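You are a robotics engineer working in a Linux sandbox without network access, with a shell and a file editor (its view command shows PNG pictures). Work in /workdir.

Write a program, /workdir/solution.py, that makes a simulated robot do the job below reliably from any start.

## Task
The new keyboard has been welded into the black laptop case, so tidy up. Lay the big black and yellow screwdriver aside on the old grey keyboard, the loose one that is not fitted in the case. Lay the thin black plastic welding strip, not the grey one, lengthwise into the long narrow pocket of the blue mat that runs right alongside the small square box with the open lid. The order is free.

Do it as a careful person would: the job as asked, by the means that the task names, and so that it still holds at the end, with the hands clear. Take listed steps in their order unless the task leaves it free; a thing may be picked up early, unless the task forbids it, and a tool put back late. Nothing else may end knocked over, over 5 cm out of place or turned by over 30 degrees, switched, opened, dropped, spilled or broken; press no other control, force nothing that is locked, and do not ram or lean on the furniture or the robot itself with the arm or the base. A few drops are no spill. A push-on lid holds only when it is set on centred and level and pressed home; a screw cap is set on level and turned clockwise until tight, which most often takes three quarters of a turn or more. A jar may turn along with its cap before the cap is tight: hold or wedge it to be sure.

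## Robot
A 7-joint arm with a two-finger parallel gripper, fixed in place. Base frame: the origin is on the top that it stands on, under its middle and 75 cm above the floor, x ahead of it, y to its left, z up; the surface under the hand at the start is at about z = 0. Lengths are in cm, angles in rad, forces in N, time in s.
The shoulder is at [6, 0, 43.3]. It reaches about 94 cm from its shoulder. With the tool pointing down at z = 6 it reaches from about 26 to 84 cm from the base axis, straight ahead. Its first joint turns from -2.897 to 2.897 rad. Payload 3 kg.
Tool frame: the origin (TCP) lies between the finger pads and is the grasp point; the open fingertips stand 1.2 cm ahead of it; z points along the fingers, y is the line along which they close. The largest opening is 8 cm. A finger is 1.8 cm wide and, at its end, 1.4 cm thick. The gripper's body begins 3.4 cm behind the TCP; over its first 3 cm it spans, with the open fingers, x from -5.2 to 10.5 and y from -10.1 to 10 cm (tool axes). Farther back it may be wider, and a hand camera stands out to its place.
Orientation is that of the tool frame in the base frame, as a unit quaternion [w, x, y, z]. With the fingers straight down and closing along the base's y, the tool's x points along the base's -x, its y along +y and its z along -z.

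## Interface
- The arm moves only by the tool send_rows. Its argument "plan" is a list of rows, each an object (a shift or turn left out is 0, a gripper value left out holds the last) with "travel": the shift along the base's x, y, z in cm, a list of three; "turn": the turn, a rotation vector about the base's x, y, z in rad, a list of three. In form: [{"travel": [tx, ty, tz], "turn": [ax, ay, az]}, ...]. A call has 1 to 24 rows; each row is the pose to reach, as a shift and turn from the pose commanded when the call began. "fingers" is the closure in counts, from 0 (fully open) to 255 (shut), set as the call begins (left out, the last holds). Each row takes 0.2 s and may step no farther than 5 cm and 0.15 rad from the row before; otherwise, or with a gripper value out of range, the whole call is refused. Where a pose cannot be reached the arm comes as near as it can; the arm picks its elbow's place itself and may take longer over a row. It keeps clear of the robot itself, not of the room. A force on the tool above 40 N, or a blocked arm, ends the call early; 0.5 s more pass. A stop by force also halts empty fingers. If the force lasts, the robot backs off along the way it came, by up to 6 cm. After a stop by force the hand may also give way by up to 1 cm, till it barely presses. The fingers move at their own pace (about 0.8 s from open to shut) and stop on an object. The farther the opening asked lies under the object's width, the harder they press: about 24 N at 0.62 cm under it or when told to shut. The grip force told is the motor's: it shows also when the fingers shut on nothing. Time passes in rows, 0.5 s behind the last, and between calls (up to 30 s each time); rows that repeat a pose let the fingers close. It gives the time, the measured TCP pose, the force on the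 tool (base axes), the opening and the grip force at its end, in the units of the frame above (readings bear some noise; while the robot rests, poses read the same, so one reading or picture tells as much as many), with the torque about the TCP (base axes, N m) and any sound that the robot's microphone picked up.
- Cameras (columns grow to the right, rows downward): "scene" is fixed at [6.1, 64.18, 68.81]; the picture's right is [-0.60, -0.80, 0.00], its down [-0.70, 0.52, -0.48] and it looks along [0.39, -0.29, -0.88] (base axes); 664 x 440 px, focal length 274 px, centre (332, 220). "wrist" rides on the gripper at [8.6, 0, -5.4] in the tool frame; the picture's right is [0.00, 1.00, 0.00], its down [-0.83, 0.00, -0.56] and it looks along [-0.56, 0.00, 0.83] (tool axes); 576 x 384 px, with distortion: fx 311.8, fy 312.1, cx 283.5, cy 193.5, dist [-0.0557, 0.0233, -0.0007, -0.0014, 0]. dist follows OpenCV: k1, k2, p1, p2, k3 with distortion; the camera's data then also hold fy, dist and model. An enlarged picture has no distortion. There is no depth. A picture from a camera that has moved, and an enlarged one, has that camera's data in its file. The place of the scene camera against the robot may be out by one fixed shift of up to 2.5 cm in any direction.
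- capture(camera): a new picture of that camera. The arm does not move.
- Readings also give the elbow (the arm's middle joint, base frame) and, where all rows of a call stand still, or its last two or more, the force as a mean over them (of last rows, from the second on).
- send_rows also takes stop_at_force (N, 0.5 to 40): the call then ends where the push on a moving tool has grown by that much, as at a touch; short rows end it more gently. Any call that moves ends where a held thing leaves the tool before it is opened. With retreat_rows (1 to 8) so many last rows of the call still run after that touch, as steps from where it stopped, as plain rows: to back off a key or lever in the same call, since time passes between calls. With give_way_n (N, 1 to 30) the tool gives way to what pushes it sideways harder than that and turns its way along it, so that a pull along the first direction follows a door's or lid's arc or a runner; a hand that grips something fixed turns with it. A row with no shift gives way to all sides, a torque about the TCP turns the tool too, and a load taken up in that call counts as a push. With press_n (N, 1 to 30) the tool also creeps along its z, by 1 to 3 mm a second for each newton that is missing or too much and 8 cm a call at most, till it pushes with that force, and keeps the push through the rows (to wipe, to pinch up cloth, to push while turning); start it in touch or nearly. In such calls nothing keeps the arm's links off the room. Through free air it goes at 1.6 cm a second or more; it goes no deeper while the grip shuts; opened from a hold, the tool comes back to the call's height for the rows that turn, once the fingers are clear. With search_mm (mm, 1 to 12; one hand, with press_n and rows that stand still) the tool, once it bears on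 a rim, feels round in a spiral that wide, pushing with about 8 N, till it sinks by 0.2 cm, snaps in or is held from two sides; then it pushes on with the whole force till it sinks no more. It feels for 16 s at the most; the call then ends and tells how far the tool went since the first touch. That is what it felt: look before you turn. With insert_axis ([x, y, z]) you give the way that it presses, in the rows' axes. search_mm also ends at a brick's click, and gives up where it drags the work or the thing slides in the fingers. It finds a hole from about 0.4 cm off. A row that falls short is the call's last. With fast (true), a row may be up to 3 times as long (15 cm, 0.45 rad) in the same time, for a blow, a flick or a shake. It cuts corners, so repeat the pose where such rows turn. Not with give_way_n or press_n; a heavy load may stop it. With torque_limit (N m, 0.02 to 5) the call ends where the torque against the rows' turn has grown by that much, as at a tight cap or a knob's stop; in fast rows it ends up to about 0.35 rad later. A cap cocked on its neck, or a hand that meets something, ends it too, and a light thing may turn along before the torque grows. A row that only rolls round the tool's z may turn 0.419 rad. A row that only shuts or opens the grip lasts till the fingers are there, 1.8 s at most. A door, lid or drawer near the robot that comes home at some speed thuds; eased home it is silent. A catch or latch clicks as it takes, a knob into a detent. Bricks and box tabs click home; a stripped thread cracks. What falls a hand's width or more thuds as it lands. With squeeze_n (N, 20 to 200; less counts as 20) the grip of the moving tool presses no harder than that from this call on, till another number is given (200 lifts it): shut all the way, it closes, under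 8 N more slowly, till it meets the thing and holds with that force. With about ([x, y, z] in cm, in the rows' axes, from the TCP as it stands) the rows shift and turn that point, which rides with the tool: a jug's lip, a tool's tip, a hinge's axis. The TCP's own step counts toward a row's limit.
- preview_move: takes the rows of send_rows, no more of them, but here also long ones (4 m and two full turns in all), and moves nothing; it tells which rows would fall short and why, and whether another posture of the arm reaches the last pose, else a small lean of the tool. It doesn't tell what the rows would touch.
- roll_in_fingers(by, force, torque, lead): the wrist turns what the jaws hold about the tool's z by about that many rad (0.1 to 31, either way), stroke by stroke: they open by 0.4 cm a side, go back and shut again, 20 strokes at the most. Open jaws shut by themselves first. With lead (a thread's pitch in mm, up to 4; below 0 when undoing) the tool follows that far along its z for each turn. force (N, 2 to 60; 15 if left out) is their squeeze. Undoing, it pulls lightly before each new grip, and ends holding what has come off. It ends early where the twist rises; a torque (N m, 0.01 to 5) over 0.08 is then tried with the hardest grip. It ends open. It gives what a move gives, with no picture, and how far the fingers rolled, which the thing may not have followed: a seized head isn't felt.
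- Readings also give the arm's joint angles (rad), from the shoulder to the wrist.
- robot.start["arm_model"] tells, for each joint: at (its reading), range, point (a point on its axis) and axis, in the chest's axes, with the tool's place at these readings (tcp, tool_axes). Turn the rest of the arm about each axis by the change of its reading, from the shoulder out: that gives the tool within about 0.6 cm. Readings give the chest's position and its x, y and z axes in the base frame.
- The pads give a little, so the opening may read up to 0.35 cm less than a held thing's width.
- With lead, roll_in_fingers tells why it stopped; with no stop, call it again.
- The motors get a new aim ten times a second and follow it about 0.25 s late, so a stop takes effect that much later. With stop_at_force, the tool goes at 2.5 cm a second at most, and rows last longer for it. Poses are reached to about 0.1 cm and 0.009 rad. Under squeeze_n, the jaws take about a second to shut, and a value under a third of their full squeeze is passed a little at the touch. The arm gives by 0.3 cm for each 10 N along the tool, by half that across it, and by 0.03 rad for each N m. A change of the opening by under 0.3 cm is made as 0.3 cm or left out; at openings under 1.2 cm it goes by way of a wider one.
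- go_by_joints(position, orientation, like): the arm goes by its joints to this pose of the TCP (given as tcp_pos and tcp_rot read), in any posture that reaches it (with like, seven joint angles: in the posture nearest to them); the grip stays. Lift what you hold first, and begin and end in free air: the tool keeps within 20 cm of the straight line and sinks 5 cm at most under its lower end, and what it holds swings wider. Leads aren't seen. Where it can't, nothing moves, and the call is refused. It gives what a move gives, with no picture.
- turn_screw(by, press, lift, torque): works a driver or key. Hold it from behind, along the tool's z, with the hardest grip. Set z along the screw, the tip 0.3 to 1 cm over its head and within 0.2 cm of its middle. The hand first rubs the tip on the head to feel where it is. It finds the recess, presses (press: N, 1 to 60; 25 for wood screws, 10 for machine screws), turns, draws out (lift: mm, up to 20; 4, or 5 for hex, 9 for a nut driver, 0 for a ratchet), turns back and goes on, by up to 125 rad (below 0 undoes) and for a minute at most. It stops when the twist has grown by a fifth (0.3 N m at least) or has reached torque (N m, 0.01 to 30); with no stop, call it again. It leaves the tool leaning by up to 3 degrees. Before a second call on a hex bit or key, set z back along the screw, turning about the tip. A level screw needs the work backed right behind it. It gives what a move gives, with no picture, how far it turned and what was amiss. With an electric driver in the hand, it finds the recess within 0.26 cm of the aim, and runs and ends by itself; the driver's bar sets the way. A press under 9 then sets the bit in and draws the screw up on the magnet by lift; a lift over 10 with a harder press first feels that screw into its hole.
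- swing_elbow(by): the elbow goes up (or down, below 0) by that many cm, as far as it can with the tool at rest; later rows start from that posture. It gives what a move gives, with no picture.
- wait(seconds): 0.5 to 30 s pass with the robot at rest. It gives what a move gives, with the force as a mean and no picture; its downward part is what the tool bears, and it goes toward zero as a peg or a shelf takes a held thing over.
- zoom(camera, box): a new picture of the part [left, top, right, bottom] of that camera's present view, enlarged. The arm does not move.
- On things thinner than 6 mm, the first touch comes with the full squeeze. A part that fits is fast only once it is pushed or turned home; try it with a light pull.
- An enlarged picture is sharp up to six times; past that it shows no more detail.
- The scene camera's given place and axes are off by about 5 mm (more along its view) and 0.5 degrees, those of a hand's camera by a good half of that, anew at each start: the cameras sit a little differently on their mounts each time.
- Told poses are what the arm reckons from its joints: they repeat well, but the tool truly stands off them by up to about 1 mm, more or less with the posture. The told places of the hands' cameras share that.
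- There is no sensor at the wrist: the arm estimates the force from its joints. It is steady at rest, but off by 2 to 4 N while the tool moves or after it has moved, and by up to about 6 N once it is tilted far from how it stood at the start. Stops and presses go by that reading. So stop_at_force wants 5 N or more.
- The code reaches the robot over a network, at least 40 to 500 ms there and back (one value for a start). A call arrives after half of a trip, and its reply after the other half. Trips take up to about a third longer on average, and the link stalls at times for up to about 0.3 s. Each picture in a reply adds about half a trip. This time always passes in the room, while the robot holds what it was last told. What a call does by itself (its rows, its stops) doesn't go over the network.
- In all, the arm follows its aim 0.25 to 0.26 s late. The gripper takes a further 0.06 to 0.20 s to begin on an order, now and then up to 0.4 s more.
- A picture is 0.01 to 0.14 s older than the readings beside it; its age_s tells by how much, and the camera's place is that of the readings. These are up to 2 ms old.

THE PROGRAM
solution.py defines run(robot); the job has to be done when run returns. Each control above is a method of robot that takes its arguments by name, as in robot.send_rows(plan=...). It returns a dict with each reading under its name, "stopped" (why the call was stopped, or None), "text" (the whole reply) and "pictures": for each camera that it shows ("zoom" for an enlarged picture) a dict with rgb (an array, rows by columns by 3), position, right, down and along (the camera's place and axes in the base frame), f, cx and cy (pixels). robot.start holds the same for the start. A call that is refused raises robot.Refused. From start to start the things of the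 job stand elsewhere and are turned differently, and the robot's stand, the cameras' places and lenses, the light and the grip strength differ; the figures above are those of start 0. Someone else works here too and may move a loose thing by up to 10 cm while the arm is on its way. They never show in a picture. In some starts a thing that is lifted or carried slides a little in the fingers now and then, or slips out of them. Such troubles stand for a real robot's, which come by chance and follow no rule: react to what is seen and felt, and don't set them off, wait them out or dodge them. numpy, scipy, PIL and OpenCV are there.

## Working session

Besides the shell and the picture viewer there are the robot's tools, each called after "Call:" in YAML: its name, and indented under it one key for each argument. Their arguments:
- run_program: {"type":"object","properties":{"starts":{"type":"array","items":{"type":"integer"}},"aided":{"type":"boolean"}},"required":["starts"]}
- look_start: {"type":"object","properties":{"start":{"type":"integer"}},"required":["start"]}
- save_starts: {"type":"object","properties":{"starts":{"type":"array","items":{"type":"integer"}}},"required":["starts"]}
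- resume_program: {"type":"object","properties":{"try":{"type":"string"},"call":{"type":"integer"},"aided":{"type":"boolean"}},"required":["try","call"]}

Start 0 reads:
time_s: 0.0
tcp_pos: [48.02, 28.89, 27.73]
tcp_rot: [0.0, 0.001, 1.0, 0.0]
contact_force: [0.0, 0.0, 0.0]
torque: [0.0, 0.0, 0.0]
width: 7.99
gripper_force: 0.0
joint angles: [0.597, 0.122, 0.003, 2.358, 0.0, 0.66, 0.604]
elbow: [15.89, 6.79, 73.69]
chest position: [-0.01, 0.01, 43.3]
chest axes: [[1.0, 0.0004, 0.0], [-0.0004, 1.0, 0.0], [0.0, 0.0, 1.0]]
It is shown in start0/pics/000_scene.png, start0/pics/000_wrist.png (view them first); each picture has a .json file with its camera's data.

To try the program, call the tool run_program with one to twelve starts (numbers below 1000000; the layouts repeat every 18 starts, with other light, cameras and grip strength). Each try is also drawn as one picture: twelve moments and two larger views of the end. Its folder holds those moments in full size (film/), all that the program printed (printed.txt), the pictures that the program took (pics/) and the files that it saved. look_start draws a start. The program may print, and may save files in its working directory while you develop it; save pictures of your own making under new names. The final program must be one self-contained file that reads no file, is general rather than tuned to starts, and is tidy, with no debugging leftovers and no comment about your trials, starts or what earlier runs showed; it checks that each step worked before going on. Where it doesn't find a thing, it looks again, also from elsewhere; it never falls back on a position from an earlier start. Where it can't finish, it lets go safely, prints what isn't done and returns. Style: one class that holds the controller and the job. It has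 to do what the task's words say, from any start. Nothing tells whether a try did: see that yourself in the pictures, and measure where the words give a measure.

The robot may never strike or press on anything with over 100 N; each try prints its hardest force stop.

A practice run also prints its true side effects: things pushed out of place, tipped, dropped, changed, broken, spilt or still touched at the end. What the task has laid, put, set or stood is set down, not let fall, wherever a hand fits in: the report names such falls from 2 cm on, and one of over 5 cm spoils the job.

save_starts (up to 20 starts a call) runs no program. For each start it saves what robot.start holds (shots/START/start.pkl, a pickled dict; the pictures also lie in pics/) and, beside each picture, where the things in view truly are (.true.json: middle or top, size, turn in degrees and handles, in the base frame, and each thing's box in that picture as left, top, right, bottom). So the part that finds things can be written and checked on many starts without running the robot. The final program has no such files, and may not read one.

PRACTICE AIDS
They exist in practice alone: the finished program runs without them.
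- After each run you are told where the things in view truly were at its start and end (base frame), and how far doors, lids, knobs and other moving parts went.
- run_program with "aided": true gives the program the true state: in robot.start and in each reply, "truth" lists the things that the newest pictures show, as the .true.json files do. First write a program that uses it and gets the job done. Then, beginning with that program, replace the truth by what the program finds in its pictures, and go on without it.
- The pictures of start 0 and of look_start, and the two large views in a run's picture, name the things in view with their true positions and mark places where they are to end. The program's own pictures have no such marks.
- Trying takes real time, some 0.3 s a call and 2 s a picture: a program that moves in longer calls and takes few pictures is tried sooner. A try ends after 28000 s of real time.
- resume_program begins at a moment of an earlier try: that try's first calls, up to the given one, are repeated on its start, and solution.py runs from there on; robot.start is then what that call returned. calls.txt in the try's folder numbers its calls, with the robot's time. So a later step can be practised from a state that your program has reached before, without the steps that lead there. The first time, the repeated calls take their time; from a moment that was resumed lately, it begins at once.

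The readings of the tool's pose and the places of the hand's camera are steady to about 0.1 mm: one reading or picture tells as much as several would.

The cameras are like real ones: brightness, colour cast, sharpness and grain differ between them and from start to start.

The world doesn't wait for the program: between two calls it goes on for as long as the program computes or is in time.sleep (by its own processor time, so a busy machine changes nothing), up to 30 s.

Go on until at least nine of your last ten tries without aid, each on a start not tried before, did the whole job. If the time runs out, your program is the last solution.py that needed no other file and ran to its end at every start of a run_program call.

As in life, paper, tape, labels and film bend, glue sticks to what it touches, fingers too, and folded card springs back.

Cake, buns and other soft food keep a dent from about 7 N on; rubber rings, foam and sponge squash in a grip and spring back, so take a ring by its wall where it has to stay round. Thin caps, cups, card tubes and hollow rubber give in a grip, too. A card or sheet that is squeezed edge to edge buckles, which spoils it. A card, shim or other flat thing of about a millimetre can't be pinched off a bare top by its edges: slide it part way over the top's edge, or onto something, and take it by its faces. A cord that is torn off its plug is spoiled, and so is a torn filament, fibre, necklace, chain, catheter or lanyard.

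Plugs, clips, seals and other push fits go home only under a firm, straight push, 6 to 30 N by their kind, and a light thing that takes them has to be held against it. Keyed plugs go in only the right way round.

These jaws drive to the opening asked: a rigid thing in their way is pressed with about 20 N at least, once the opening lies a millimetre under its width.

```bash
cd /workdir; ls -laR . | head -50; cat start0/pics/*.json; nproc; python3 -V
```

```text
.:
total 16
drwxr-xr-x  4 agent agent 4096 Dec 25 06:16 .
drwxr-xr-x 22 root  root  4096 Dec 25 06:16 ..
drwxr-xr-x  2 agent agent 4096 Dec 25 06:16 pics
drwxr-xr-x  3 agent agent 4096 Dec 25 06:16 start0

./pics:
total 8
drwxr-xr-x 2 agent agent 4096 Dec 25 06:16 .
drwxr-xr-x 4 agent agent 4096 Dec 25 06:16 ..

./start0:
total 12
drwxr-xr-x 3 agent agent 4096 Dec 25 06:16 .
drwxr-xr-x 4 agent agent 4096 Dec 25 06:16 ..
drwxr-xr-x 2 agent agent 4096 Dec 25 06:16 pics

./start0/pics:
total 756
drwxr-xr-x 2 agent agent   4096 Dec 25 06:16 .
drwxr-xr-x 3 agent agent   4096 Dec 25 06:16 ..
-rw-r--r-- 1 agent agent    194 Jan  1  1970 000_scene.json
-rw-r--r-- 1 agent agent 458331 Jan  1  1970 000_scene.png
-rw-r--r-- 1 agent agent    273 Jan  1  1970 000_wrist.json
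-rw-r--r-- 1 agent agent 294995 Jan  1  1970 000_wrist.png
{"position": [6.1, 64.18, 68.81], "right": [-0.5957, -0.8032, 0.0], "down": [-0.7045, 0.5225, -0.4803], "along": [0.3858, -0.2861, -0.8771], "f": 274.3, "cx": 332.0, "cy": 220.0, "age_s": 0.046}{"position": [39.54, 28.93, 33.22], "right": [0.0026, 1.0, 0.0008], "down": [0.8265, -0.0026, 0.5629], "along": [0.5629, -0.0007, -0.8265], "f": 311.8, "cx": 283.5, "cy": 193.5, "fy": 312.1, "dist": [-0.0557, 0.0233, -0.0007, -0.0014, 0], "model": "radial", "age_s": 0.035}2
Python 3.13.15
```

View /workdir/start0/pics/000_scene.png

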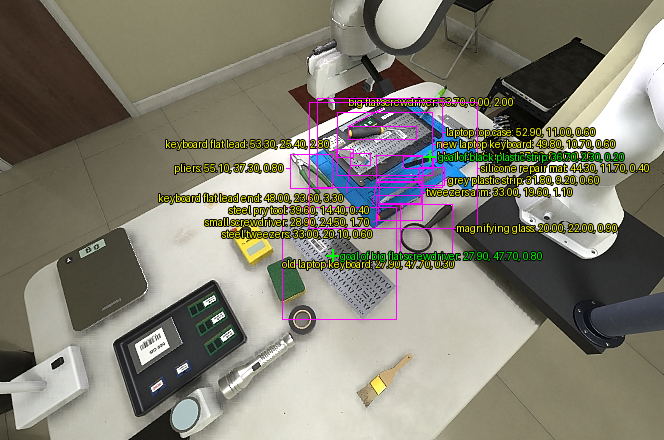

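View /workdir/start0/pics/000_wrist.png

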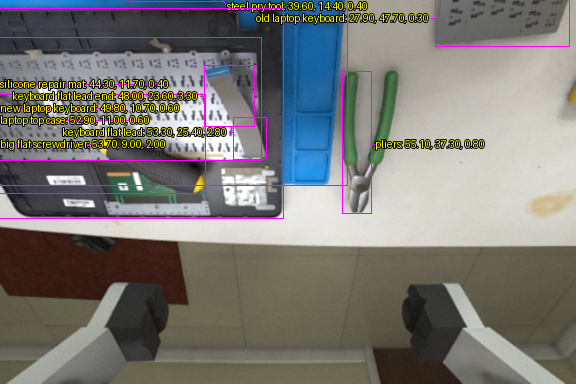

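Call:
save_starts:
  starts: [0,1,2,3,4,5,6,7,8,9,10,11,12,13,14,15,16,17]

```text
shots/0: start.pkl, pics/000_scene.true.json, pics/000_wrist.true.json
shots/1: start.pkl, pics/000_scene.true.json, pics/000_wrist.true.json
shots/2: start.pkl, pics/000_scene.true.json, pics/000_wrist.true.json
shots/3: start.pkl, pics/000_scene.true.json, pics/000_wrist.true.json
shots/4: start.pkl, pics/000_scene.true.json, pics/000_wrist.true.json
shots/5: start.pkl, pics/000_scene.true.json, pics/000_wrist.true.json
shots/6: start.pkl, pics/000_scene.true.json, pics/000_wrist.true.json
shots/7: start.pkl, pics/000_scene.true.json, pics/000_wrist.true.json
shots/8: start.pkl, pics/000_scene.true.json, pics/000_wrist.true.json
shots/9: start.pkl, pics/000_scene.true.json, pics/000_wrist.true.json
shots/10: start.pkl, pics/000_scene.true.json, pics/000_wrist.true.json
shots/11: start.pkl, pics/000_scene.true.json, pics/000_wrist.true.json
shots/12: start.pkl, pics/000_scene.true.json, pics/000_wrist.true.json
shots/13: start.pkl, pics/000_scene.true.json, pics/000_wrist.true.json
shots/14: start.pkl, pics/000_scene.true.json, pics/000_wrist.true.json
shots/15: start.pkl, pics/000_scene.true.json, pics/000_wrist.true.json
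shots/16: start.pkl, pics/000_scene.true.json, pics/000_wrist.true.json
shots/17: start.pkl, pics/000_scene.true.json, pics/000_wrist.true.json
```

Call:
look_start:
  start: 1

```text
time_s: 0.0
tcp_pos: [47.83, 7.89, 28.14]
tcp_rot: [-0.001, -0.001, 1.0, 0.0]
contact_force: [0.0, 0.0, 0.0]
torque: [0.0, 0.0, 0.0]
width: 8.01
gripper_force: 0.0
joint angles: [0.14, -0.101, 0.047, 2.632, 0.009, 0.613, 0.18]
elbow: [10.89, 1.11, 75.59]
chest position: [0.01, 0.01, 43.29]
chest axes: [[1.0, 0.0004, 0.0], [-0.0004, 1.0, 0.0], [0.0, 0.0, 1.0]]
pictures: runs/002_start1/pics/000_scene.png, runs/002_start1/pics/000_wrist.png
```

```bash
cd /workdir; ls shots/0 shots/0/pics; cat shots/0/pics/000_scene.true.json; echo; cat shots/0/pics/000_wrist.true.json; python3 -c "
import pickle
s=pickle.load(open('shots/0/start.pkl','rb'))
for k,v in s.items():
    if k=='pictures':
        for c,p in v.items(): print(c,{a:(b if a!='rgb' else b.shape) for a,b in p.items()})
    else: print(k,v)
"; pip list 2>/dev/null
```

```text
shots/0:
pics
start.pkl

shots/0/pics:
000_scene.json
000_scene.png
000_scene.true.json
000_wrist.json
000_wrist.png
000_wrist.true.json
{"time_s": 0.0, "things": [{"name": "big flat screwdriver", "centre": [53.7, 9.0, 2.0], "size": [23.3, 3.4, 3.3], "yaw": -115.0, "tilt": 17, "foot_top_z": [-0.9, 4.9], "box": [348, 126, 416, 139]}, {"name": "old laptop keyboard", "centre": [27.9, 47.7, 0.3], "size": [31.0, 11.6, 0.5], "yaw": 6.0, "tilt": 0, "foot_top_z": [0.0, 0.5], "box": [282, 207, 396, 319]}, {"name": "black plastic strip", "centre": [37.8, 8.2, 0.7], "size": [9.7, 1.8, 0.2], "yaw": 74.0, "tilt": 0, "foot_top_z": [0.6, 0.8], "box": [403, 156, 433, 168]}, {"name": "long mat pocket", "top": [36.7, 2.3, 0.2], "size": [10.4, 3.0], "yaw": 90.0}, {"name": "keyboard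 flat lead end", "centre": [48.0, 23.6, 3.3], "moves": "turns", "axis": [-0.42, 0.91, 0.0], "pivot": [50.7, 24.9, 3.6], "now": -0.0, "shut_open": [-25.0, 150.0], "box": [350, 153, 370, 165]}, {"name": "keyboard flat lead", "centre": [53.3, 25.4, 2.8], "moves": "turns", "axis": [0.02, 1.0, 0.0], "pivot": [55.7, 24.9, 0.8], "now": -0.1, "shut_open": [-25.0, 150.0], "box": [336, 149, 353, 157]}, {"name": "pliers", "centre": [55.1, 37.3, 0.8], "size": [17.3, 4.0, 1.6], "yaw": 2.0, "tilt": 1, "foot_top_z": [-0.2, 1.7], "handles": [[51.0, 37.9, 0.7]], "box": [290, 154, 332, 188]}, {"name": "tweezers arm", "centre": [33.0, 19.6, 1.1], "moves": "turns", "axis": [-1.0, 0.08, 0.0], "pivot": [32.4, 12.7, 1.0], "now": -0.0, "shut_open": [0.0, 3.0], "box": [379, 178, 422, 203]}, {"name": "steel pry tool", "centre": [39.6, 14.4, 0.4], "size": [18.3, 0.8, 0.3], "yaw": 88.0, "tilt": 0, "foot_top_z": [0.2, 0.5], "box": [376, 155, 422, 182]}, {"name": "small screwdriver", "centre": [28.9, 24.5, 1.7], "size": [15.8, 2.5, 2.4], "yaw": -96.0, "tilt": 4, "foot_top_z": [0.0, 3.4], "box": [376, 195, 422, 220]}, {"name": "steel tweezers", "centre": [33.0, 20.1, 0.6], "size": [15.8, 1.1, 0.1], "yaw": 86.0, "tilt": 3, "foot_top_z": [0.2, 1.0], "box": [379, 181, 421, 204]}, {"name": "new laptop keyboard", "centre": [49.8, 10.7, 0.6], "size": [31.0, 13.0, 0.7], "yaw": 90.0, "tilt": 0, "foot_top_z": [0.2, 0.9], "box": [337, 112, 432, 175]}, {"name": "laptop top case", "centre": [52.9, 11.0, 0.6], "size": [35.4, 24.0, 0.9], "yaw": 90.0, "tilt": 0, "foot_top_z": [0.2, 1.1], "box": [317, 98, 442, 187]}, {"name": "silicone repair mat", "centre": [44.3, 11.7, 0.4], "size": [45.4, 31.6, 0.8], "yaw": 90.0, "tilt": 0, "foot_top_z": [0.0, 0.8], "box": [309, 102, 477, 228]}, {"name": "grey plastic strip", "centre":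 [31.8, 9.2, 0.6], "size": [9.1, 2.2, 0.2], "yaw": 83.0, "tilt": 4, "foot_top_z": [0.2, 1.1], "box": [419, 167, 444, 185]}, {"name": "magnifying glass", "centre": [20.0, 22.0, 0.9], "size": [19.0, 8.3, 1.8], "yaw": 95.0, "tilt": 0, "foot_top_z": [0.0, 1.8], "handles": [[20.4, 17.3, 0.9]], "box": [400, 204, 452, 253]}]}
{"time_s": 0.0, "things": [{"name": "big flat screwdriver", "centre": [53.7, 9.0, 2.0], "size": [23.3, 3.4, 3.3], "yaw": -115.0, "tilt": 17, "foot_top_z": [-0.9, 4.9], "box": [-7, 94, 205, 193]}, {"name": "old laptop keyboard", "centre": [27.9, 47.7, 0.3], "size": [31.0, 11.6, 0.5], "yaw": 6.0, "tilt": 0, "foot_top_z": [0.0, 0.5], "box": [435, -5, 569, 46]}, {"name": "black plastic strip", "centre": [37.8, 8.2, 0.7], "size": [9.7, 1.8, 0.2], "yaw": 74.0, "tilt": 0, "foot_top_z": [0.6, 0.8]}, {"name": "long mat pocket", "top": [36.7, 2.3, 0.2], "size": [10.4, 3.0], "yaw": 90.0}, {"name": "keyboard flat lead end", "centre": [48.0, 23.6, 3.3], "moves": "turns", "axis": [-0.42, 0.91, 0.0], "pivot": [50.7, 24.9, 3.6], "now": -0.0, "shut_open": [-25.0, 150.0], "box": [204, 65, 254, 126]}, {"name": "keyboard flat lead", "centre": [53.3, 25.4, 2.8], "moves": "turns", "axis": [0.02, 1.0, 0.0], "pivot": [55.7, 24.9, 0.8], "now": -0.1, "shut_open": [-25.0, 150.0], "box": [233, 117, 266, 159]}, {"name": "pliers", "centre": [55.1, 37.3, 0.8], "size": [17.3, 4.0, 1.6], "yaw": 2.0, "tilt": 1, "foot_top_z": [-0.2, 1.7], "handles": [[51.0, 37.9, 0.7]], "box": [342, 71, 371, 213]}, {"name": "tweezers arm", "centre": [33.0, 19.6, 1.1], "moves": "turns", "axis": [-1.0, 0.08, 0.0], "pivot": [32.4, 12.7, 1.0], "now": -0.0, "shut_open": [0.0, 3.0]}, {"name": "steel pry tool", "centre": [39.6, 14.4, 0.4], "size": [18.3, 0.8, 0.3], "yaw": 88.0, "tilt": 0, "foot_top_z": [0.2, 0.5],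 "box": [130, -7, 223, 1]}, {"name": "small screwdriver", "centre": [28.9, 24.5, 1.7], "size": [15.8, 2.5, 2.4], "yaw": -96.0, "tilt": 4, "foot_top_z": [0.0, 3.4]}, {"name": "steel tweezers", "centre": [33.0, 20.1, 0.6], "size": [15.8, 1.1, 0.1], "yaw": 86.0, "tilt": 3, "foot_top_z": [0.2, 1.0]}, {"name": "new laptop keyboard", "centre": [49.8, 10.7, 0.6], "size": [31.0, 13.0, 0.7], "yaw": 90.0, "tilt": 0, "foot_top_z": [0.2, 0.9], "box": [-14, 37, 261, 160]}, {"name": "laptop top case", "centre": [52.9, 11.0, 0.6], "size": [35.4, 24.0, 0.9], "yaw": 90.0, "tilt": 0, "foot_top_z": [0.2, 1.1], "box": [-14, 8, 283, 218]}, {"name": "silicone repair mat", "centre": [44.3, 11.7, 0.4], "size": [45.4, 31.6, 0.8], "yaw": 90.0, "tilt": 0, "foot_top_z": [0.0, 0.8], "box": [-15, -7, 347, 185]}, {"name": "grey plastic strip", "centre": [31.8, 9.2, 0.6], "size": [9.1, 2.2, 0.2], "yaw": 83.0, "tilt": 4, "foot_top_z": [0.2, 1.1]}, {"name": "magnifying glass", "centre": [20.0, 22.0, 0.9], "size": [19.0, 8.3, 1.8], "yaw": 95.0, "tilt": 0, "foot_top_z": [0.0, 1.8], "handles": [[20.4, 17.3, 0.9]]}]}stopped None
text time_s: 0.0
tcp_pos: [48.02, 28.89, 27.73]
tcp_rot: [0.0, 0.001, 1.0, 0.0]
contact_force: [0.0, 0.0, 0.0]
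torque: [0.0, 0.0, 0.0]
width: 7.99
gripper_force: 0.0
joint angles: [0.597, 0.122, 0.003, 2.358, 0.0, 0.66, 0.604]
elbow: [15.89, 6.79, 73.69]
chest position: [-0.01, 0.01, 43.3]
chest axes: [[1.0, 0.0004, 0.0], [-0.0004, 1.0, 0.0], [0.0, 0.0, 1.0]]
time_s 0.0
tcp_pos [48.02, 28.89, 27.73]
tcp_rot [0.0, 0.001, 1.0, 0.0]
contact_force [0.0, 0.0, 0.0]
torque [0.0, 0.0, 0.0]
width 7.99
gripper_force 0.0
joint angles [0.597, 0.122, 0.003, 2.358, 0.0, 0.66, 0.604]
elbow [15.89, 6.79, 73.69]
chest position [-0.01, 0.01, 43.3]
chest axes [[1.0, 0.0004, 0.0], [-0.0004, 1.0, 0.0], [0.0, 0.0, 1.0]]
scene {'position': array([ 6.1 , 64.18, 68.81]), 'right': array([-0.5957, -0.8032,  0.    ]), 'down': array([-0.7045,  0.5225, -0.4803]), 'along': array([ 0.3858, -0.2861, -0.8771]), 'f': 274.3, 'cx': 332.0, 'cy': 220.0, 'age_s': 0.046, 'rgb': (440, 664, 3)}
wrist {'position': array([39.54, 28.93, 33.22]), 'right': array([2.6e-03, 1.0e+00, 8.0e-04]), 'down': array([ 0.8265, -0.0026,  0.5629]), 'along': array([ 5.629e-01, -7.000e-04, -8.265e-01]), 'f': 311.8, 'cx': 283.5, 'cy': 193.5, 'fy': 312.1, 'dist': array([-0.0557,  0.0233, -0.0007, -0.0014,  0.    ]), 'model': 'radial', 'age_s': 0.035, 'rgb': (384, 576, 3)}
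arm_model {'at': [0.59743, 0.12252, 0.00436, 2.35742, -0.0007, 0.66043, 0.60423], 'range': [[-2.86234, 2.86234], [-1.72788, 1.72788], [-2.86234, 2.86234], [0.10472, 3.03687], [-2.86234, 2.86234], [-0.57596, 3.12414], [-3.64774, 2.07694]], 'point': [[6.0, 0.0, 0.0], [6.0, 0.0, 0.0], [9.19, 2.17, 31.37], [15.94, 6.81, 30.36], [40.75, 23.86, 5.13], [40.75, 23.86, 5.13], [48.01, 28.85, -5.56]], 'axis': [[0.0, 0.0, 1.0], [-0.5625, 0.8268, 0.0], [0.101, 0.0687, 0.9925], [-0.566, 0.8244, 0.0005], [0.5063, 0.3481, -0.789], [-0.5665, 0.8241, 0.0001], [0.0009, 0.0007, -1.0]], 'slides': [False, False, False, False, False, False, False], 'tcp': [48.02, 28.86, -15.56], 'tool_axes': [[-1.0, 0.0021, -0.0009], [0.002, 1.0, 0.0007], [0.0009, 0.0007, -1.0]]}
```

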